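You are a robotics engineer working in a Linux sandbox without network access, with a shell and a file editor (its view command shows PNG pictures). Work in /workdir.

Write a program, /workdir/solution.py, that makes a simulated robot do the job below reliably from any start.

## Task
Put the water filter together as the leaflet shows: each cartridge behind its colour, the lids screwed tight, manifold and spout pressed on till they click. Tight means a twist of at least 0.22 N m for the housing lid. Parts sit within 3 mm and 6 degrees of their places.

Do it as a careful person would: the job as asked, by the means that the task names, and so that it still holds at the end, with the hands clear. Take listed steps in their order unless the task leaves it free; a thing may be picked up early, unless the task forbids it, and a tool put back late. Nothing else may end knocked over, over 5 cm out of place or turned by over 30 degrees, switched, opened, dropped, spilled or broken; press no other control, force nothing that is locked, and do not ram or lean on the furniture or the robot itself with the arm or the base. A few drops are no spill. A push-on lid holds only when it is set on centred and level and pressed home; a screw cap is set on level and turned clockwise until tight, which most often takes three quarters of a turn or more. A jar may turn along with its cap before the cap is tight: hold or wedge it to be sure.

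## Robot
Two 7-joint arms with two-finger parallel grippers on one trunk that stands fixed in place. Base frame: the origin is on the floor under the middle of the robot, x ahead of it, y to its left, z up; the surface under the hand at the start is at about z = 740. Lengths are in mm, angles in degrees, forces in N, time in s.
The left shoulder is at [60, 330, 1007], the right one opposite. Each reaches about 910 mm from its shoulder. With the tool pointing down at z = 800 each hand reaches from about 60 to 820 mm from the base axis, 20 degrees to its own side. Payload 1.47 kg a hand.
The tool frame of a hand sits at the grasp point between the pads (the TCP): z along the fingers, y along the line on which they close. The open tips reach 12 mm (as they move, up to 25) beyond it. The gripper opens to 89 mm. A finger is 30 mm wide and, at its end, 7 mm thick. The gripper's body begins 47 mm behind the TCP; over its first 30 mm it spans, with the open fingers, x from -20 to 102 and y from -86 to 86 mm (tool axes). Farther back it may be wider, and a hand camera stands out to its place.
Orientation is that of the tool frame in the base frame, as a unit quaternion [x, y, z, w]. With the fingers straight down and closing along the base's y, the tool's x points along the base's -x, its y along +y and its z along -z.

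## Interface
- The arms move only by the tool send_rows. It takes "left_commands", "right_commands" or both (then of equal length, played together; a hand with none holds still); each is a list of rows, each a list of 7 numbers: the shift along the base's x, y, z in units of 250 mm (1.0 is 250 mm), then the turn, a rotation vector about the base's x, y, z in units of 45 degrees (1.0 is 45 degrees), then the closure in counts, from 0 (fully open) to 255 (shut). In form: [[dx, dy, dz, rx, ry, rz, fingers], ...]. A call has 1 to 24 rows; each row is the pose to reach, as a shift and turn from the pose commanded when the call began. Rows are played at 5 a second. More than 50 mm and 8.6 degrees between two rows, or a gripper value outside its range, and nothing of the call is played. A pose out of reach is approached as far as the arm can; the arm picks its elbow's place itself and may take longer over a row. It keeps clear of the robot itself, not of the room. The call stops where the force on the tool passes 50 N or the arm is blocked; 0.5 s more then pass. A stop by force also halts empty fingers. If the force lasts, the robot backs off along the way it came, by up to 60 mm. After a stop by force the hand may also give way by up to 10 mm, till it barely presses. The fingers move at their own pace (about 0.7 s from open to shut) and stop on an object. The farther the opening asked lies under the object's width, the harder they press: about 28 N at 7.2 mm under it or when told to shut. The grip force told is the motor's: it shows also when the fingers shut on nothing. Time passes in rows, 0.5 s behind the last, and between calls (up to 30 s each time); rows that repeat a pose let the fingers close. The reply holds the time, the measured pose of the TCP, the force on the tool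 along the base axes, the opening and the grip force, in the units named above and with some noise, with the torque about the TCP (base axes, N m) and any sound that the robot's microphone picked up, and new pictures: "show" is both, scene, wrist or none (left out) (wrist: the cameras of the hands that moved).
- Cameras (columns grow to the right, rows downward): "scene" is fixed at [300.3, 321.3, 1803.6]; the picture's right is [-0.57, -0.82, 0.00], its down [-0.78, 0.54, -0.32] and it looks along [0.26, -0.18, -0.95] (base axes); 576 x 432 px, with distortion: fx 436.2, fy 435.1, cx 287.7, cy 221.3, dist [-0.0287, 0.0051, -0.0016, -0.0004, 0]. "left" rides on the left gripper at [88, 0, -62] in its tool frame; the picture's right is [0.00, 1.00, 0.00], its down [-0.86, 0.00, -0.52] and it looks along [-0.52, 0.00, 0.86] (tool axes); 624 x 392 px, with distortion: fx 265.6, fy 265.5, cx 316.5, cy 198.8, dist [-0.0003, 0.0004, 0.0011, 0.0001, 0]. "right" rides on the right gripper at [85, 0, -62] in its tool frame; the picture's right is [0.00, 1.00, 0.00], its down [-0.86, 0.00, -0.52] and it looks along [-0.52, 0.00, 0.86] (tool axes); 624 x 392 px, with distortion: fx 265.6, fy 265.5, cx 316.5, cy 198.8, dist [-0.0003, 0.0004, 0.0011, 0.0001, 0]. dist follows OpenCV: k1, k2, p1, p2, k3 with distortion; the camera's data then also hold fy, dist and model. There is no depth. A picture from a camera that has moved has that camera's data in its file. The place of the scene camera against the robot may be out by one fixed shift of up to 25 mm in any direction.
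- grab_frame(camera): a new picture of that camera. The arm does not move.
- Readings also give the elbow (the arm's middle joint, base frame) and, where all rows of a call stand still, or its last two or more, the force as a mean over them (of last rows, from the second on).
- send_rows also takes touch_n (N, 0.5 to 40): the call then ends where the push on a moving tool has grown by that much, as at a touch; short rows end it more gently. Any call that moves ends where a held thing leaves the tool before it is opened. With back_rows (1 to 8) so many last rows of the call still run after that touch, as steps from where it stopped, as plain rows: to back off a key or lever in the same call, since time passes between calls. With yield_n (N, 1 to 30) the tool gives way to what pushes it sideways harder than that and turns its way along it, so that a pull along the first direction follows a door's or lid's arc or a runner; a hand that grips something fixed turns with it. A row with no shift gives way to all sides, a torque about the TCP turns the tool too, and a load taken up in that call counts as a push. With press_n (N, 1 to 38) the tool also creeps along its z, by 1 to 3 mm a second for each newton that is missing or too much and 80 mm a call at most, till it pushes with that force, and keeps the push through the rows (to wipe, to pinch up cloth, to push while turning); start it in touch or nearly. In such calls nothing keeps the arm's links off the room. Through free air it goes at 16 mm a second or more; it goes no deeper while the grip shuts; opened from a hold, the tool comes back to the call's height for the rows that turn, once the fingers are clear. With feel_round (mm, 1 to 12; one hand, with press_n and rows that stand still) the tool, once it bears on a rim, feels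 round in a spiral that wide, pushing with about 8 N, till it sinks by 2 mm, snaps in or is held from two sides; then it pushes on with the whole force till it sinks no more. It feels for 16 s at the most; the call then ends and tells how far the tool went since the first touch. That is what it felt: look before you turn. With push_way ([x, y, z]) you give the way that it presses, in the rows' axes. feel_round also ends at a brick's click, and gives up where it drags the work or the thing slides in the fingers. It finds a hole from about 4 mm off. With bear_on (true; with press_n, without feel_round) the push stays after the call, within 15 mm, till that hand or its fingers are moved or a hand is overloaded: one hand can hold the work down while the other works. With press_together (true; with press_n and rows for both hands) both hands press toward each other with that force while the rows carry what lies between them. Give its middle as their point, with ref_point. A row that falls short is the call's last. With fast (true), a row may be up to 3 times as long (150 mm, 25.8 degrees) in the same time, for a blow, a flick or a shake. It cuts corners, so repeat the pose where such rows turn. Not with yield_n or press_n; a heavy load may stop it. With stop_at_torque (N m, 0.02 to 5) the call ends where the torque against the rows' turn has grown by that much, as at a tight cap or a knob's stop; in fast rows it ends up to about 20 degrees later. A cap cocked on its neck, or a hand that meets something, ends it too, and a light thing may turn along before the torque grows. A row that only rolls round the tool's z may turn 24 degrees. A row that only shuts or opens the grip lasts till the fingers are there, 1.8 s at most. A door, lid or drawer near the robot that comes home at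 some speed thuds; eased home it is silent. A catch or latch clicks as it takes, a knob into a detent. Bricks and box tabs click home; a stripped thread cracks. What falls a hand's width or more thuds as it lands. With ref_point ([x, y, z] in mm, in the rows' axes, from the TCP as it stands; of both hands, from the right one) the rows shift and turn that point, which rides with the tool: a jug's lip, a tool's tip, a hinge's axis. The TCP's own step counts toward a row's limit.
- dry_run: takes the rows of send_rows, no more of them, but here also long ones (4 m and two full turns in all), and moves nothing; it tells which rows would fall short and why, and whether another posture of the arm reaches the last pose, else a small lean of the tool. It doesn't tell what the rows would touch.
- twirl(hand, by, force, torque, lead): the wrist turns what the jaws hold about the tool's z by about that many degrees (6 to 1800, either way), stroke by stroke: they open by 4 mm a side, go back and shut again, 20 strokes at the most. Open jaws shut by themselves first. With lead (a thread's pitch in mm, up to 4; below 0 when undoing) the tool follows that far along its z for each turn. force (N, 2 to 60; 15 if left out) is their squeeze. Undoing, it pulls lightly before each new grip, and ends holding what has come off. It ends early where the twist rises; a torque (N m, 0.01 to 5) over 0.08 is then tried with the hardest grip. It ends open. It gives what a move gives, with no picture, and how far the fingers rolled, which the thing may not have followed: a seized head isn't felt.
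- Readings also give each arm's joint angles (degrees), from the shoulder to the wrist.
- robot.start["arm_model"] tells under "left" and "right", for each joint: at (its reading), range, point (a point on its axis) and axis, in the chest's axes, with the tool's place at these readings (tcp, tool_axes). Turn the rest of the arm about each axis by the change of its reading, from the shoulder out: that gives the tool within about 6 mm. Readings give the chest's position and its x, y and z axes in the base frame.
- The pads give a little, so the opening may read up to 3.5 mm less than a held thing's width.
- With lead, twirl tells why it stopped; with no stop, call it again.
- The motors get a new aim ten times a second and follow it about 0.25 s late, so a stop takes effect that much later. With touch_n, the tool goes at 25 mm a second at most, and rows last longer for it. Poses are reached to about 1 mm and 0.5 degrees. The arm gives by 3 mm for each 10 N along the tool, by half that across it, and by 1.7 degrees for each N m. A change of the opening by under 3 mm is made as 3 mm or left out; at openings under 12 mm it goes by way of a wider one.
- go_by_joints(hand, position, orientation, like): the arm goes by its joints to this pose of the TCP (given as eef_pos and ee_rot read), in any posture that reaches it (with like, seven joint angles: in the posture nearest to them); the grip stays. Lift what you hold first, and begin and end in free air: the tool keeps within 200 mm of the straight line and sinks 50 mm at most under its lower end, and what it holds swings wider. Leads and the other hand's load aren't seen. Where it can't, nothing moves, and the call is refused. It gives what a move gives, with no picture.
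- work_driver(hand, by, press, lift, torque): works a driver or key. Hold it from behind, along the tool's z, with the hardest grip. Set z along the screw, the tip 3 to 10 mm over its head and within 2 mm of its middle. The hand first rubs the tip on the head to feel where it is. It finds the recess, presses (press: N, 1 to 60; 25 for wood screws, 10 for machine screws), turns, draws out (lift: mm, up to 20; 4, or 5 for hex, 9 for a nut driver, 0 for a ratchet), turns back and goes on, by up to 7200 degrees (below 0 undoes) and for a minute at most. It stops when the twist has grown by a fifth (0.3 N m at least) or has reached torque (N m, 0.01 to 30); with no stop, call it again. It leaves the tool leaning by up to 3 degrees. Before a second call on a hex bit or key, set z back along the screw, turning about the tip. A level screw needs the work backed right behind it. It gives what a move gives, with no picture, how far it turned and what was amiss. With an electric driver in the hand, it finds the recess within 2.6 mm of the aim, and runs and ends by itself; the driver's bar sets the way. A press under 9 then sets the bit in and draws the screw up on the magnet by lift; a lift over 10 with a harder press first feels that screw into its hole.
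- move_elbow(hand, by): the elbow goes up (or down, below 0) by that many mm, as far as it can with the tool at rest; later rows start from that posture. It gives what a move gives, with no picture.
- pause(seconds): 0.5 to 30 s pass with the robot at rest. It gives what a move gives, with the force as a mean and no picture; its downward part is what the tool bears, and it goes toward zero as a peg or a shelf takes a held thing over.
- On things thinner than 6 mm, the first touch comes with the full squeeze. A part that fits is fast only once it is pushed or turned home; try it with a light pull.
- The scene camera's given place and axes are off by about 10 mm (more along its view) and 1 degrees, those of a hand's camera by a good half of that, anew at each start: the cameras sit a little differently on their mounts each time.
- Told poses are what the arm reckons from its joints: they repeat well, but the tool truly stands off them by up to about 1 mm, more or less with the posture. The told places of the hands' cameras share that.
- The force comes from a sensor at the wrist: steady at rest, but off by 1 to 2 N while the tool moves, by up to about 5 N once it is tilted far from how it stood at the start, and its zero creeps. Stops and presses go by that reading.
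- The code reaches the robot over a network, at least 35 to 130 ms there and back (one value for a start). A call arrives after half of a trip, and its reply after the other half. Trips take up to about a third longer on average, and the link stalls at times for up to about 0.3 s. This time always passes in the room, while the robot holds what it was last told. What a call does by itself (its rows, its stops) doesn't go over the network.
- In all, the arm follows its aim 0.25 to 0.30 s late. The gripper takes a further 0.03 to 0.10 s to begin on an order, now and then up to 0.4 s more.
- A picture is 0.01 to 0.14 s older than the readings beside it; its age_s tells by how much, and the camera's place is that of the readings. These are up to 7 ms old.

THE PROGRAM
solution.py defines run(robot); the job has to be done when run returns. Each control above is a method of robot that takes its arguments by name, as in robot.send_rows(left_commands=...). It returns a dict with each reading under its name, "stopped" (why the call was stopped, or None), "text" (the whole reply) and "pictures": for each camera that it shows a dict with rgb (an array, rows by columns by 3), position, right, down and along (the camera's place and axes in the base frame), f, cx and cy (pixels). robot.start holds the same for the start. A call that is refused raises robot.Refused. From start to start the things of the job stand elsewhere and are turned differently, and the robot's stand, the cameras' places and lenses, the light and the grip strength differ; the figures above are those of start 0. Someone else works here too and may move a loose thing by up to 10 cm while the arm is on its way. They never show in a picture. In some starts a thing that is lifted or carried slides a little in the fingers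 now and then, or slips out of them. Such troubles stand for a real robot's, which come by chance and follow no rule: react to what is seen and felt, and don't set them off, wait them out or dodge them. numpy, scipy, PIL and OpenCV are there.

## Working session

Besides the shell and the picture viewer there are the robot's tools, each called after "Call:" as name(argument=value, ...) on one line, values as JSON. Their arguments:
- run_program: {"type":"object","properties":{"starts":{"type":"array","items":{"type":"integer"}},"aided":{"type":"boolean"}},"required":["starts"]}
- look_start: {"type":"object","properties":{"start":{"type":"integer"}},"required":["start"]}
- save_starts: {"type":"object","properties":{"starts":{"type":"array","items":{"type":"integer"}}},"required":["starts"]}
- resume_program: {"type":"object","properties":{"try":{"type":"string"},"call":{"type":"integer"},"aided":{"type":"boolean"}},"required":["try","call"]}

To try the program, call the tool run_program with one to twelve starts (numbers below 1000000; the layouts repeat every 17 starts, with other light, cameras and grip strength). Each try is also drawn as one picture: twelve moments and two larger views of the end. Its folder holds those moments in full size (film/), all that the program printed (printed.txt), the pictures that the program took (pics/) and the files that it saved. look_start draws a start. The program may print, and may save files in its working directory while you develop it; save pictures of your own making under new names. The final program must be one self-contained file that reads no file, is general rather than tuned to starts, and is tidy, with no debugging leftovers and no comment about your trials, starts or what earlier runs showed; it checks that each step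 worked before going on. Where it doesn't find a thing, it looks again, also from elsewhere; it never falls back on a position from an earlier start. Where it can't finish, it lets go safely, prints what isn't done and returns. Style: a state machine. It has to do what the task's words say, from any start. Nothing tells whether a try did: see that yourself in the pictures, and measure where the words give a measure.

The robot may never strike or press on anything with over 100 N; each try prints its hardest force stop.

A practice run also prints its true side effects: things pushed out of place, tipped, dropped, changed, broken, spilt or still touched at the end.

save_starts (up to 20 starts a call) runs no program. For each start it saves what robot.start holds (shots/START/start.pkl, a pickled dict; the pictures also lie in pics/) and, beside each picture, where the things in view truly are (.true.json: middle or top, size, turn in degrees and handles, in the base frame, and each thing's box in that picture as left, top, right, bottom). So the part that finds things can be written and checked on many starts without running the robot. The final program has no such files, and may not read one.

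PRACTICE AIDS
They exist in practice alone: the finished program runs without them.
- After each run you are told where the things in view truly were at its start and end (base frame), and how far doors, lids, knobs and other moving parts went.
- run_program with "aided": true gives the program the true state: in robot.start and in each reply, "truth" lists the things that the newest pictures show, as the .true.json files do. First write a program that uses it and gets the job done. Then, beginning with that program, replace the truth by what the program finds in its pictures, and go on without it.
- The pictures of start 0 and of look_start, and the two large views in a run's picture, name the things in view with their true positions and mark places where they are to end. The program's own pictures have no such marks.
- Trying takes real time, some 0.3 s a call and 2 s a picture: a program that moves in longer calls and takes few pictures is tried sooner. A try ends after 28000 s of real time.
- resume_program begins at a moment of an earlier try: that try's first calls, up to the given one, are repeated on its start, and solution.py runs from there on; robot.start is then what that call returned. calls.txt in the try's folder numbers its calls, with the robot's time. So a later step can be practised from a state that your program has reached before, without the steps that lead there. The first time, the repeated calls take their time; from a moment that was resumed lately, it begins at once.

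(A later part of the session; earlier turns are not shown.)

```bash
            arm.lower(inside + 1.3 * aside, 3)
            self.check_hold()
            if (arm.pose @ self.held.p)[2] < TABLE + part.entry - 2.5:
                break
            self.go(over)
        else:
            raise Trouble('it does not go on')
        if arm.lower(arm.pose.at_height(seat.p[2] - 2), 6, 4) > 5:
            raise Trouble('it does not go down')
        return {self.lid: self.screw, self.manifold: self.press, self.spout: self.press}.get(part, self.release)

    def release(self):
        self.let_go()
        return self.check

    def screw(self):
        arm = self.arm
        foot = arm.pose @ self.held.p
        if norm(yaw_and_lean(arm.pose.R)[1]) > 1.5 or norm(self.held.p[:2]) > 1.5:
            self.let_go()
            point = self.step.place(self.base, foot[2] - TABLE + self.part.tips_at + tip_length(self.part.width)).p
            self.go(self.hover(point + Z * 25, 90))
            arm.settle(self.hover(point, 90))
        self.held = None
        for _ in range(3):
            reply = arm.command('twirl', hand=arm.name, by=1100, force=25, torque=LID_TORQUE, lead=3)
            if reply['stopped']:
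                break
        self.let_go()
        if 'torque asked' not in str(reply['stopped']):
            raise Trouble('it did not come tight')
        return self.check

    def press(self):
        if not self.arm.press():
            raise Trouble('it did not click')
        return self.release

    def check(self):
        """Looks whether the part is where it belongs."""
        arm, part = self.arm, self.part
        arm.width = FULLY_OPEN
        self.go(arm.within_reach(arm.pose + Z * 25))
        home = self.step.place(self.base, part.home)
        pose, quality = refine(home, (2, 2, 2, 2, 2, 0 if part.round else 2), part.seated_outline,
                               [look(arm)], signal=part.signal)
        self.step.done = True
        return self.next_step

    def recover(self):
        """Frees the hand and tries the step again, a limited number of times."""
        self.step.tries += 1
        if self.held:
            return self.finish
        self.arm.set_width(max(self.arm.width, self.part.gape))
        self.arm.go(self.arm.within_reach(self.arm.pose + Z * 40))
        if self.step.tries >= TRIES:
            return self.finish
        return self.find if len(self.bases) == 2 else self.survey

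    def finish(self):
        for arm in (self.arm, self.left, self.right):
            self.park(arm)
        undone = [str(step) for step in self.steps if not step.done]
        print('Not done: ' + ', '.join(undone) if undone else 'The water filter is put together.')


def run(robot):
    Job(robot).run()
EOF
cat > devrun.py <<'EOF'
# dev wrapper: logs states, saves views with truth
import sys, pickle, time
sys.path.insert(0, '/workdir')
import src.f_job as J, src.b_vision as V
from src.f_job import *
np.set_printoptions(suppress=True, linewidth=200, precision=1)
LOG = open('log.txt', 'w')
def log(*a): print(*a, file=LOG, flush=True)
class Spy:
    def __init__(s, robot): s.r = robot; s.start = robot.start; s.Refused = robot.Refused; s.n = 0; s.truth = None; s.t = 0
    def __getattr__(s, name):
        f = getattr(s.r, name)
        def g(**kw):
            r = f(**kw); s.n += 1; s.t = r.get('time', s.t)
            if name == 'grab_frame': s.truth = r.get('truth')
            if r.get('heard'): log(f'   #{s.n} heard', r['heard'])
            if r['stopped'] and 'touch_n' not in kw: log(f'   #{s.n} {name} stopped:', r['stopped'][:110], r.get('fingers rolled', ''))
            if 'out of reach' in r['text']: log(f'   #{s.n} short', r.get('left_joint angles'), r.get('right_joint angles'))
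            return r
        return g
def tru(job, p, dz=0):
    T = job.left.robot.truth
    key = {'white cartridge': 'sediment', 'black cartridge': 'carbon', 'orange cartridge': 'mineral', 'lid': 'housing lid'}.get(job.part.name, job.part.name)
    T = [t for t in T or [] if key in t['name']]
    if not T: return ''
    c = p @ {'Cartridge': [0, 0, 50], 'Ring': [0, 0, 0], 'Lid': [0, 0, 26.5], 'Manifold': [0, 0, 21], 'Spout': [33, 0, 49.3]}[type(job.part).__name__]
    t = min(T, key=lambda t: norm(c - t['centre']))
    return f"err {c - t['centre']} tilt {p.tilt:.1f}/{t['tilt']}"
def run(robot, skip=(), stop=None):
    spy = Spy(robot); job = Job(spy); k = [0]
    def look(arm):
        pic = spy.grab_frame(camera=arm.name)['pictures'][arm.name]; v = View(pic, arm); k[0] += 1
        d = dict(pic); d.update(tcp=arm.pose.p, quat=arm.read('ee_rot'), arm=arm.name, opening=arm.opening, truth=spy.truth, camera=arm.camera, white=arm.white, held=job.held, part=job.part.name, state=job.now, base=job.bases.get(arm), x=job.step.x)
        pickle.dump(d, open(f'v{spy.n:04d}_{job.now}_{job.part.name.split()[0]}.pkl', 'wb')); return v
    J.look = look
    for name in ('survey', 'find', 'sweep', 'pick', 'align', 'lay_flat', 'set_on', 'screw', 'press', 'check', 'recover', 'finish', 'stand_up', 'level_ring', 'put_back'):
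        if not hasattr(job, name): continue
        def wrap_(f, name=name):
            def g():
                job.now = name; log(f'#{spy.n} {spy.t:.0f}s {name} [{job.step}]')
                try: nxt = f()
                except Trouble as e: log('   TROUBLE', e, job.arm.name, job.arm.pose.p, job.arm.opening); raise
                a = job.arm
                if name == 'survey': log('  ', {p.name: [q.p.round().tolist() for q in v] for p, v in job.loose.items()}, [t.p for t in job.trays.values()])
                if name == 'find' and job.chosen: log('  ', a.name, job.chosen.p, tru(job, job.chosen))
                if name == 'pick': log('   tool', job.shunned[-1].p, 'lean', yaw_and_lean(job.shunned[-1].R)[1], 'twist', round(a.twist(job.shunned[-1])), 'opening', a.opening, 'held', job.held.p)
                if name == 'set_on' and job.held: log('   foot', a.pose @ job.held.p - job.step.place(job.base, job.part.seat).p)
                if name == 'check': log('  ', tru(job, job.step.place(job.base, job.part.home)))
                if name == 'check' and stop and stop(job): return job.finish
                return nxt
            return g
        setattr(job, name, wrap_(getattr(job, name)))
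    mh = job.measure_hold
    def measure_hold(view):
        h0 = job.held; r = mh(view); h = job.held
        log('   hold', h.p, 'd', h.p - h0.p, turn_vector(h.R @ h0.R.T), 'before', tru(job, view.tool @ h0), 'after', tru(job, view.tool @ h), r if r is not None else ''); return r
    job.measure_hold = measure_hold
    job.steps = [s for i, s in enumerate(job.steps) if i not in skip]
    job.now = ''; job.run()
EOF
cat > solution.py <<'EOF'
import sys; sys.path.insert(0, '/workdir')
import devrun
def run(robot): devrun.run(robot)
EOF
sed -i 's/from src.d_parts import/from src.f_job import/' dev.py
cat > t2.py <<'EOF'
from dev import *
def rep(th,views,mid,rad,tn,dz):
    th.good_fit=0.2; G=th.search(views,mid,rad); F=th.locate(views,G); T=true(views[0],tn); o=[]
    for p in F:
        q=th.refine(p,views)[1]; c=p@[0,0,dz]; e=min(norm(c-t['centre']) for t in T)
        if q>.4 or e<25: o.append(f"{q*100:.0f}"+(f':{e:.0f}' if e<25 else 'F'))
    return ' '.join(o)
for s in DATA:
    arm,base,L=setup(s,'left'); print(s,end=' ')
    vs=[L('sv1'),L('sv2')]; print('tray',rep(Tray(),vs,base@[-310,0,0],170,'cartridge tray',8),end=' ')
    for v in vs: print('||',' | '.join([rep(Cartridge(c),[v],[580,380],400,k,50) for c,k in(('white','sediment'),('black','carbon'),('orange','mineral'))]),end=' ')
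    arm,base,L=setup(s,'right'); vs=[L('sv0'),L('sv1')]; print('tray',rep(Tray(),vs,base@[310,0,0],170,'lid tray',18),end=' ')
    for v in vs: print('||',' | '.join([rep(Lid(),[v],[560,-220],300,'housing lid',26.5),rep(Manifold(),[v],[560,-220],300,'manifold',21)]),end=' ')
    print()
EOF
python t2.py
```

```text
8 tray 46:1 47F || 96:6 44F 45F 44F | 98:4 | 100:5 || 90:2 44F 40F | 98:4 | 100:3 tray 52:3 || 98:2 97:2 92:3 42F |  || 95:1 95:3 87:1 |  
1 tray 72:2 55F || 98:3 53F 54F 44F 40F | 85:3 | 92:5 || 94:3 58F 52F 46F 42F |  | 98:2 tray 46:2 || 95:1 92:1 92:1 42F | 78:1 47F || 98:2 97:2 92:2 | 88:2 64F 51F 44F 
3 tray 75:3 || 90:4 50F 40F 40F 44F 42F | 85:4 | 88:5 || 96:2 42F | 79:5 | 90:4 tray 52:2 42F || 92:1 78:2 73:1 43F |  || 95:1 87:1 82:1 57F |  
6 tray 82:1 || 96:5 54F 52F 61F 44F 42F | 98:3 |  || 100:1 | 90:1 | 96:4 tray 69:2 70F || 98:2 95:1 92:2 | 72:2 45F || 95:2 88:3 83:1 | 85:1 
9 tray 56:2 || 96:4 46F 41F 42F | 96:5 | 100:4 || 94:1 | 92:3 | 98:4 tray 75F 67:5 41F || 94:1 88:1 85:1 | 72:1 56F || 92:2 85:2 70:0 | 79:1 57F 53F 
11 tray 70:1 || 92:4 46F 42F | 94:4 | 100:2 || 92:1 46F | 88:3 | 100:2 tray 51F 41:1 || 93:1 92:1 80:1 43F | 76:1 58F 53F || 92:1 88:1 87:1 | 83:1 65F 62F 
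12 tray 55:1 || 98:4 48F 40F 44F | 98:5 | 98:7 || 98:2 41F 52F | 73:5 | 98:5 tray 44:2 || 97:2 95:1 90:3 | 72:2 42F || 95:1 95:1 92:1 | 82:0 
14 tray 73:1 || 87:3 46F 44F 42F 49F 50F 42F | 100:6 | 94:5 || 50F 54F 42F |  | 100:2 tray 61:2 60F || 95:1 90:1 88:1 | 82:0 59F 56F 42F || 95:1 92:1 93:1 | 82:2 75F 42F 
```

```bash
cd /workdir && ls && wc -l src/*.py && cat src/a_motion.py
```

```text
__pycache__
ba.py
collect.py
dev.py
devrun.py
fit0.py
geo.py
lib0.py
lib1.py
main0.py
pics
runs
shots
show.py
solution.py
src
start0
t.py
t2.py
tmp
  243 src/a_motion.py
  197 src/b_vision.py
   88 src/c_base.py
  268 src/d_parts.py
   69 src/e_plan.py
  491 src/f_job.py
 1356 total
"""Puts the water filter together: cartridges, sealing rings, lids, manifold, spout.

Lengths are in mm, angles in degrees, forces in N. Every part's own frame has its origin in the
middle of its foot and z along its axis.
"""
import functools
import itertools
import math

import cv2
import numpy as np
from scipy.optimize import least_squares
from scipy.spatial.transform import Rotation

TABLE = 740.0
X, Y, Z = np.eye(3)


class Trouble(Exception):
    """A step did not work."""


# ---------------------------------------------------------------------------------------------
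# Geometry
# ---------------------------------------------------------------------------------------------

def norm(v):
    return float(np.linalg.norm(v))


def unit(v):
    return np.asarray(v, float) / max(norm(v), 1e-9)


def turn(vector):
    """Rotation matrix of a rotation vector in degrees."""
    return cv2.Rodrigues(np.radians(np.asarray(vector, float)))[0]


def turn_vector(matrix):
    return Rotation.from_matrix(matrix).as_rotvec(degrees=True)


def swing(a, b):
    """Rotation vector of the shortest turn from direction a to direction b."""
    axis = np.cross(a, b)
    return unit(axis) * math.degrees(math.atan2(norm(axis), np.dot(a, b)))


def bearing(v):
    return math.degrees(math.atan2(v[1], v[0]))


def heading(angle):
    return np.array([math.cos(math.radians(angle)), math.sin(math.radians(angle)), 0.0])


def wrap(angle):
    return (angle + 180) % 360 - 180


class Pose:
    """A rigid placement; `a @ b` chains two of them, `a @ points` carries points."""

    def __init__(self, p=(0, 0, 0), R=np.eye(3)):
        self.p, self.R = np.array(p, float), R

    def __matmul__(self, other):
        if isinstance(other, Pose):
            return Pose(self @ other.p, self.R @ other.R)
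        return np.asarray(other, float) @ self.R.T + self.p

    def __add__(self, shift):
        return Pose(self.p + shift, self.R)

    def inverse(self):
        return Pose(-self.p @ self.R, self.R.T)

    def nudged(self, step):
        """Shifted by step[:3] and turned about its origin by step[3:], in the outer axes."""
        return Pose(self.p + step[:3], turn(step[3:]) @ self.R)

    def at_height(self, z):
        return Pose([self.p[0], self.p[1], z], self.R)

    @property
    def tilt(self):
        return norm(swing(Z, self.R[:, 2]))


DOWN = np.diag([-1.0, 1.0, -1.0])


def attitude(yaw, lean=(0, 0, 0)):
    """The tool pointing down, turned by yaw and then leaned by a level rotation vector."""
    return turn(lean) @ turn(Z * yaw) @ DOWN


def yaw_and_lean(R):
    lean = swing(Z, -R[:, 2])
    return bearing(turn(-lean) @ -R[:, 0]), lean


# ---------------------------------------------------------------------------------------------
# The robot
# ---------------------------------------------------------------------------------------------

FULLY_OPEN = 88.7
CAMERA = Pose([87, 0, -62], turn(Y * -31.15) @ turn(Z * 90))
TWISTS = (28, 322)


def tip_length(opening):
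    """How far the finger tips stand beyond the TCP."""
    return float(np.interp(opening, [0, 5.4, 18.7, 33.3, 47.3, 61.2, 74.8, 88.7],
                           [23.7, 24.3, 24.4, 24.1, 22.7, 20.3, 16.8, 11.6]))


class Arm:
    """One arm with its gripper and its camera.

    Its twist is the tool's yaw as the wrist feels it: counted from the line that leads away from
    the shoulder, in the sense in which the last joint has room.
    """

    def __init__(self, robot, name, readings):
        self.robot, self.name, self.readings = robot, name, readings
        self.side = 1 if name == 'left' else -1
        self.shoulder = np.array([60.0, 330.0 * self.side, 1007.0])
        self.width = FULLY_OPEN
        self.camera = CAMERA
        self.white = np.full(3, 160, np.float32)

    def read(self, what):
        return self.readings[f'{self.name}_{what}']

    @property
    def pose(self):
        return Pose(self.read('eef_pos'), Rotation.from_quat(self.read('ee_rot')).as_matrix())

    @property
    def opening(self):
        return self.read('opening')

    @property
    def force(self):
        return np.array(self.read('ft_force'), float)

    def azimuth(self, point):
        return bearing(point - self.shoulder)

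    def yaw_for(self, twist, point):
        return self.azimuth(point) + self.side * twist

    def twist(self, pose):
        return self.side * (yaw_and_lean(pose.R)[0] - self.azimuth(pose.p)) % 360

    def spare_reach(self, pose):
        """How much farther the wrist could stretch than this pose asks."""
        axis = pose.R[:, 2]
        flange = pose.p - 247 * axis - self.shoulder
        wrist = flange - 76 * unit(flange - axis * np.dot(flange, axis))
        return 648 - norm(wrist)

    def within_reach(self, pose):
        """The pose, drawn toward the shoulder as far as need be."""
        inward = -heading(self.azimuth(pose.p))
        for _ in range(80):
            if self.spare_reach(pose) >= 0:
                break
            pose = pose + inward * 5
        return pose

    def command(self, control, **options):
        reply = getattr(self.robot, control)(**options)
        self.readings.update(reply)
        return reply

    def send(self, steps, **options):
        """Plays (shift, turn vector) steps, all counted from the pose last commanded."""
        count = int(np.clip(round((FULLY_OPEN - self.width) / 0.347), 0, 255))
        rows = [[float(x) for x in (*np.divide(shift, 250), *np.divide(angle, 45))] + [count]
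                for shift, angle in steps]
        return self.command('send_rows', **{f'{self.name}_commands': rows}, **options)

    def set_width(self, width):
        self.width = width
        self.send([(np.zeros(3), np.zeros(3))] * 2)

    def go(self, goal, stride=40.0, touch=None):
        """Moves straight to a pose; tells whether it got there without a stop."""
        start = self.pose
        (yaw, lean), (_, last_lean) = yaw_and_lean(start.R), yaw_and_lean(goal.R)
        twist = self.twist(start)
        twist += 360 * round((self.read('joint angles')[6] + 165 - twist) / 360)
        last_twist = (self.twist(goal) + 10) % 360 - 10
        roll = self.side * (last_twist - twist) + self.azimuth(goal.p) - self.azimuth(start.p)
        count = math.ceil(max(norm(goal.p - start.p) / stride,
                              math.hypot(roll, norm(last_lean - lean)) / 7.5, 1))
        way = [Pose(start.p + (goal.p - start.p) * share,
                    attitude(yaw + roll * share, lean + (last_lean - lean) * share))
               for share in np.arange(1, count + 1) / count]
        options = {'touch_n': touch} if touch else {}
        for first in range(0, count, 22):
            leg = way[first:first + 22]
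            reply = self.send([(q.p - start.p, turn_vector(q.R @ start.R.T)) for q in leg], **options)
            if reply['stopped']:
                return False
            start = leg[-1]
        return True

    def settle(self, goal, point=np.zeros(3)):
        """Moves to a pose until a point that rides with the tool is closely in its place."""
        for _ in range(4):
            self.go(goal)
            if norm(self.pose @ point - goal @ point) < 0.4:
                break

    def lower(self, goal, force, stride=2.0):
        """Feels its way to a pose; gives the distance that was left when it met something."""
        for _ in range(3):
            before = self.pose.p
            if self.go(goal, stride, touch=force) or norm(self.pose.p - before) < 0.7:
                break
        return norm(goal.p - self.pose.p)

    def press(self):
        """Pushes down until something clicks, steering against side forces; then eases off."""
        start, rest = self.pose.p, self.force
        inward = -heading(self.azimuth(start))
        pushed, clicked = np.zeros(3), False
        for _ in range(24):
            force = self.force - rest
            if clicked or norm(force) > 44 or start[2] - self.pose.p[2] > 9:
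                break
            step = force * [0.4, 0.4, 0] + 0.43 * inward - 3 * Z
            reply = self.send([(step, np.zeros(3))] * 2)
            pushed += step
            clicked = any(sound in str(reply.get('heard')) for sound in ('snap', 'click'))
            if reply['stopped']:
                return clicked
        self.send([(self.pose.p - start - pushed, np.zeros(3))] * 2)
        return clicked
```

```bash
cd /workdir && cat src/b_vision.py src/c_base.py
```

```text
from src.a_motion import *  # dev


def box_corners(low, high):
    return np.array(list(itertools.product(*zip(low, high))), float)


def gripper_pieces(opening):
    """The gripper as convex pieces in the tool frame: fingers and their links first."""
    half, tip = opening / 2, tip_length(opening)
    elbow = np.interp(opening, [0, 44, 88], [50, 71, 87]), -np.interp(opening, [0, 44, 88], [40, 48, 70])
    pieces = []
    for side in (1, -1):
        flip = np.array([1, side, 1])
        pieces.append(flip * box_corners([-15, half, tip - 10], [15, half + 7, tip]))
        pieces.append(flip * box_corners([-15, half, tip - 42], [15, half + 14, tip - 10]))
        pieces.append(flip * np.array([(x, *corner) for x in (-12, 12) for corner in
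                                       ((half + 15, tip - 40), elbow, (50, elbow[1] - 25), (half - 2, -47),
                                        (half, tip - 40))]))
    pieces.append(box_corners([-30, -54, -160], [32, 54, -47]))
    pieces.append(box_corners([74, -14, -100], [112, 14, -62]))
    pieces.append(box_corners([-58, -18, -120], [-30, 18, -80]))
    return pieces


# ---------------------------------------------------------------------------------------------
# Pictures
# ---------------------------------------------------------------------------------------------

def ramp(x, low, high):
    return np.clip((x - low) / (high - low), 0, 1)


class View:
    """A hand camera's picture, with the tool's pose when it was taken."""

    def __init__(self, picture, arm):
        self.arm, self.opening = arm, arm.opening
        axes = np.array([picture['right'], picture['down'], picture['along']], float).T
        self.tool = Pose(arm.pose.p, Rotation.from_matrix(axes @ CAMERA.R.T).as_matrix())
        self.rgb = cv2.GaussianBlur(np.asarray(picture['rgb'], np.float32), (0, 0), 0.6)
        self.focus = np.array([picture['f'], picture.get('fy', picture['f'])], float)
        self.middle = np.array([picture['cx'], picture['cy']], float)
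        self.distortion = np.array(picture.get('dist', np.zeros(5)), float)

    @property
    def camera(self):
        return self.tool @ self.arm.camera

    def pixels(self, points):
        """Where points given in the camera's frame show in the picture."""
        depth = np.maximum(points[..., 2], 1.0)
        x, y = np.clip(points[..., 0] / depth, -3, 3), np.clip(points[..., 1] / depth, -3, 3)
        k1, k2, p1, p2, _ = self.distortion
        r2 = x * x + y * y
        scale = 1 + r2 * (k1 + k2 * r2)
        return np.stack([x * scale + 2 * p1 * x * y + p2 * (r2 + 2 * x * x),
                         y * scale + 2 * p2 * x * y + p1 * (r2 + 2 * y * y)], -1) * self.focus + self.middle

    def project(self, points):
        return self.pixels(self.camera.inverse() @ points)

    def sample(self, image, pixels):
        flat = pixels.reshape(-1, 2).astype(np.float32)
        padded = np.resize(flat, (-(-len(flat) // 512), 512, 2))
        values = cv2.remap(image, padded, None, cv2.INTER_LINEAR)
        return values.reshape(-1, *image.shape[2:])[:len(flat)].reshape(pixels.shape[:-1] + image.shape[2:])

    def maps(self):
        """How far each pixel is of each colour, from 0 to 1."""
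        rgb = cv2.GaussianBlur(self.rgb, (0, 0), 0.5) / self.arm.white + 0.02
        light = rgb[..., 1]
        r, b = np.log(rgb[..., 0] / light), np.log(rgb[..., 2] / light)
        tint = np.hypot(r + 0.02, b - 0.03)
        red = ramp(r + b, 0.2, 0.55) * ramp(rgb[..., 0], 0.1, 0.2)
        teal = ramp(-r - np.abs(b), 0.06, 0.14)
        grey = np.log(light)
        detail = np.abs(grey - cv2.GaussianBlur(grey, (0, 0), 2.5))
        return {'red': cv2.dilate(red, np.ones((3, 3))),
                'red core': cv2.GaussianBlur(red, (0, 0), 2.2) * 50,
                'orange': ramp(-b, 0.25, 0.4) * ramp(r, 0.15, 0.25),
                'blue': ramp(b, 0.12, 0.25) * ramp(-r, 0.15, 0.3),
                'teal': teal, 'not teal': 1 - teal,
                'white': ramp(-tint, -0.14, -0.09) * ramp(light, 0.36, 0.5),
                'black': ramp(-tint, -0.25, -0.15) * ramp(-light, -0.6, -0.48),
                'hole': ramp(cv2.dilate(grey, np.ones((9, 9))) - grey, 0.25, 0.6),
                'busy': ramp(cv2.GaussianBlur(detail, (0, 0), 2), 0.025, 0.06),
                'calm': ramp(-cv2.GaussianBlur(detail, (0, 0), 2), -0.05, -0.025),
                'tint': np.dstack([r, b]) * 100,
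                'vivid': (self.rgb / self.arm.white) @ np.float32([[80, 300, 0], [80, -300, -300], [80, 0, 300]]),
                'rgb': self.rgb}

    def clear(self):
        """0 where the fingers hide the room, else 1."""
        clear = np.zeros(self.rgb.shape[:2], np.float32)
        clear[3:-3, 3:-3] = 1
        for piece in gripper_pieces(self.opening)[:6]:
            hull = cv2.convexHull(self.pixels(self.arm.camera.inverse() @ piece).astype(np.int32))
            cv2.fillConvexPoly(clear, hull, 0)
            cv2.polylines(clear, [hull], True, 0, 5)
        return clear


def look(arm):
    return View(arm.robot.grab_frame(camera=arm.name)['pictures'][arm.name], arm)


def level_grid(middle, radius, step):
    """Points on a level square; rows run along y and columns along x."""
    span = np.arange(-radius, radius + step / 2, step)
    return middle + span[None, :, None] * X + span[:, None, None] * Y


# ---------------------------------------------------------------------------------------------
# Fitting outlines to edges
# ---------------------------------------------------------------------------------------------
# An outline is an array with one row for each point: its place, and the way the edge runs there.

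def circle(middle, radius, count=32, facing=0.0, spread=180.0):
    angles = np.radians(facing + spread * (2 * (np.arange(count) + 0.5) / count - 1))
    c, s = np.cos(angles), np.sin(angles)
    return np.c_[np.add(middle, radius * np.c_[c, s, 0 * c]), -s, c, 0 * c]


def line(a, b, count=8):
    return np.c_[np.linspace(a, b, count), np.tile(unit(np.subtract(b, a)), (count, 1))]


def flanks(foot, radius, height, eye, count=8):
    """The two lines along which an upright cylinder is seen to end."""
    way = eye - foot
    half = math.degrees(math.acos(min(radius / max(norm(way[:2]), 1e-6), 1.0)))
    ends = [foot + radius * heading(bearing(way) + sign * half) for sign in (1, -1)]
    return np.vstack([line(end, end + Z * height, count) for end in ends])


def find_edges(view, place, outline, reach, signal):
    """The strongest edge (of a 'core': its crest) within `reach` pixels of each outline point."""
    points = outline[:, :3]
    at = view.pixels(place @ points)
    along = view.pixels(place @ (points + 0.1 * outline[:, 3:])) - at
    along /= np.maximum(np.linalg.norm(along, axis=1, keepdims=True), 1e-9)
    across = along[:, ::-1] * [-1, 1]
    offsets = np.arange(-reach - 1, reach + 1.01, 0.5)
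    spots = at[:, None] + offsets[:, None] * across[:, None]
    profile = sum(view.sample(view.maps[signal], spots + k * along[:, None]) for k in (-1, 0, 1)) / 3
    profile = profile.reshape(len(at), len(offsets), -1)
    if signal.endswith('core'):
        slope = profile[:, 1:-1, 0]
    else:
        slope = np.linalg.norm(profile[:, 2:] - profile[:, :-2], axis=2)
    before, here, after = slope[:, :-2], slope[:, 1:-1], slope[:, 2:]
    offsets = offsets[2:-2]
    worth = here * ((here >= before) & (here > after)) * np.exp(-0.7 * (offsets / reach) ** 2)
    rows, best = np.arange(len(at)), worth.argmax(1)
    before, here, after = before[rows, best], here[rows, best], after[rows, best]
    offset = offsets[best] + 0.25 * (after - before) / np.maximum(2 * here - before - after, 1e-6)
    seen = view.sample(view.clear, at) > 0.5
    found = seen & (worth[rows, best] > 2.5)
    return points[found], (at + offset[:, None] * across)[found], across[found], seen.sum()


def fit(placing, spread, outline, views, reaches=(5, 3, 2, 1.5), signal='rgb'):
    """Adjusts some unknowns until an outline lies on the pictures' edges.

    placing(x, view) is the thing's pose in that view's camera, spread the doubt of each unknown
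    and outline(eye) the thing's edges as seen from a point in its own frame. Gives the unknowns
    and the share of the outline that lies on an edge.
    """
    spread = np.array(spread, float)
    free = np.eye(len(spread))[spread > 0] * spread
    y = np.zeros(len(free))

    def misses(y):
        return np.concatenate([((view.pixels(placing(y @ free, view) @ points) - at) * across).sum(1)
                               for view, (points, at, across, _) in zip(views, edges)])

    for reach in reaches:
        places = [placing(y @ free, view) for view in views]
        edges = [find_edges(view, place, outline(place.inverse().p), reach, signal)
                 for view, place in zip(views, places)]
        scale = 0.25 * reach
        for _ in range(5):
            miss = misses(y)
            slopes = np.array([misses(y + 1e-3 * e) - miss for e in np.eye(len(y))]) / 1e-3
            weighted = slopes / (1 + (miss / scale) ** 2)
            y = y - np.linalg.solve(weighted @ slopes.T + np.eye(len(y)), weighted @ miss + y)
    seen = sum(edge[3] for edge in edges)
    return y @ free, np.sum(np.abs(misses(y)) < 0.7) / max(seen, 30)


def refine(pose, spread, outline, views, **options):
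    """Fits the pose of a thing at rest."""
    step, quality = fit(lambda x, view: view.camera.inverse() @ pose.nudged(x), spread, outline, views, **options)
    return pose.nudged(step), quality
from src.b_vision import *  # dev


# ---------------------------------------------------------------------------------------------
# The base: x runs toward the riser, y away from the labels
# ---------------------------------------------------------------------------------------------

SLOTS = (-105.0, -20.0, 65.0)
AXIS_Y, RISER_X = 7.0, 125.0
LABEL_Y, LABEL_Z = -33.15, 30.4
NECK_TOP, FLANGE_TOP = 112.0, 96.0


def label_outline(eye=None):
    """The black and the orange bar."""
    parts = []
    for x in SLOTS[1:]:
        for sign in (1, -1):
            y = LABEL_Y + 4.78 * sign
            parts.append(line([x - 30, y, LABEL_Z], [x + 30, y, LABEL_Z], 10))
            parts.append(circle([x + 30.65 * sign, LABEL_Y, LABEL_Z], 4.78, 5, 90 - 90 * sign, 25))
    return np.vstack(parts)


def bare_base_outline(eye):
    parts = [label_outline()]
    for x in SLOTS:
        middle = np.array([x, AXIS_Y, NECK_TOP])
        parts += [circle(middle, 19.55, 28), circle(middle, 23.45, 14, bearing(middle - eye), 70)]
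    return np.vstack(parts)


def spot_base(view, around, radius):
    """Rough poses of the base: wherever a black and an orange bar lie in line on something pale."""
    step = 1.5
    grid = level_grid(np.array([around[0], around[1], TABLE + LABEL_Z]), radius, step)
    plan = view.sample(view.rgb, view.project(grid))
    blue = plan[..., 2]
    ground = cv2.morphologyEx(blue, cv2.MORPH_CLOSE, cv2.getStructuringElement(cv2.MORPH_ELLIPSE, (13, 13)))
    marks = cv2.morphologyEx((blue < 0.62 * ground).astype(np.uint8), cv2.MORPH_OPEN, np.ones((3, 3)))
    count, labels, stats, _ = cv2.connectedComponentsWithStats(marks)
    bars = []
    for k in range(1, count):
        if 350 < stats[k, cv2.CC_STAT_AREA] * step ** 2 < 1200:
            points = grid[labels == k]
            spreads, axes = np.linalg.eigh(np.cov(points.T))
            if 16 < math.sqrt(spreads[2]) < 25 and spreads[1] < 20:
                colour = plan[labels == k].mean(0)
                bars.append((points.mean(0), axes[:, 2], colour[0] / colour[2]))
    poses = []
    for (black, a, dull), (orange, b, bright) in itertools.permutations(bars, 2):
        way = unit(orange - black)
        if 74 < norm(orange - black) < 96 and min(abs(way @ a), abs(way @ b)) > 0.98 and bright > 1.6 * dull:
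            labels = Pose((black + orange) / 2, turn(Z * bearing(way)))
            poses.append(labels @ Pose([-np.mean(SLOTS[1:]), -LABEL_Y, -LABEL_Z]))
    return poses


def calibrate(arm, views, base):
    """Finds how the hand's camera really sits, and the base, from several views of the base."""
    edges = []
    for view in views:
        for rough in spot_base(view, base.p, 220)[:1]:
            pose, quality = refine(rough, (6, 6, 15, 0, 0, 2), label_outline, [view])
            if quality > 0.6:
                points = label_outline()[:, :3]
                edges.append((view, points, view.project(pose @ points)))
    if len(edges) < 3:
        raise Trouble('the base is not seen well enough')
    spread = np.array([20, 20, 0, 0, 0, 3, 10, 10, 10, 0.7, 0.7, 0.7])
    camera = arm.camera

    def placing(x, view):
        return (view.tool @ camera.nudged(x[6:])).inverse() @ base.nudged(x[:6])

    def misses(y):
        return np.concatenate([(view.pixels(placing(y * spread, view) @ points) - at).ravel() / 5
                               for view, points, at in edges] + [y])

    x = least_squares(misses, np.zeros(12), loss='soft_l1').x * spread
    base, camera = base.nudged(x[:6]), camera.nudged(x[6:])
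    x, quality = fit(placing, spread / 2, bare_base_outline, views, (3, 2, 1.5, 1.5))
    base, arm.camera = base.nudged(x[:6]), camera.nudged(x[6:])
    plate = base @ [(x, y, LABEL_Z) for x in range(-55, 100, 5) for y in (-25, -52)]
    arm.white = np.median(np.vstack([view.sample(view.rgb, view.project(plate)) for view in views]), 0)
    for view in views:
        del view.maps
    return base, quality
```

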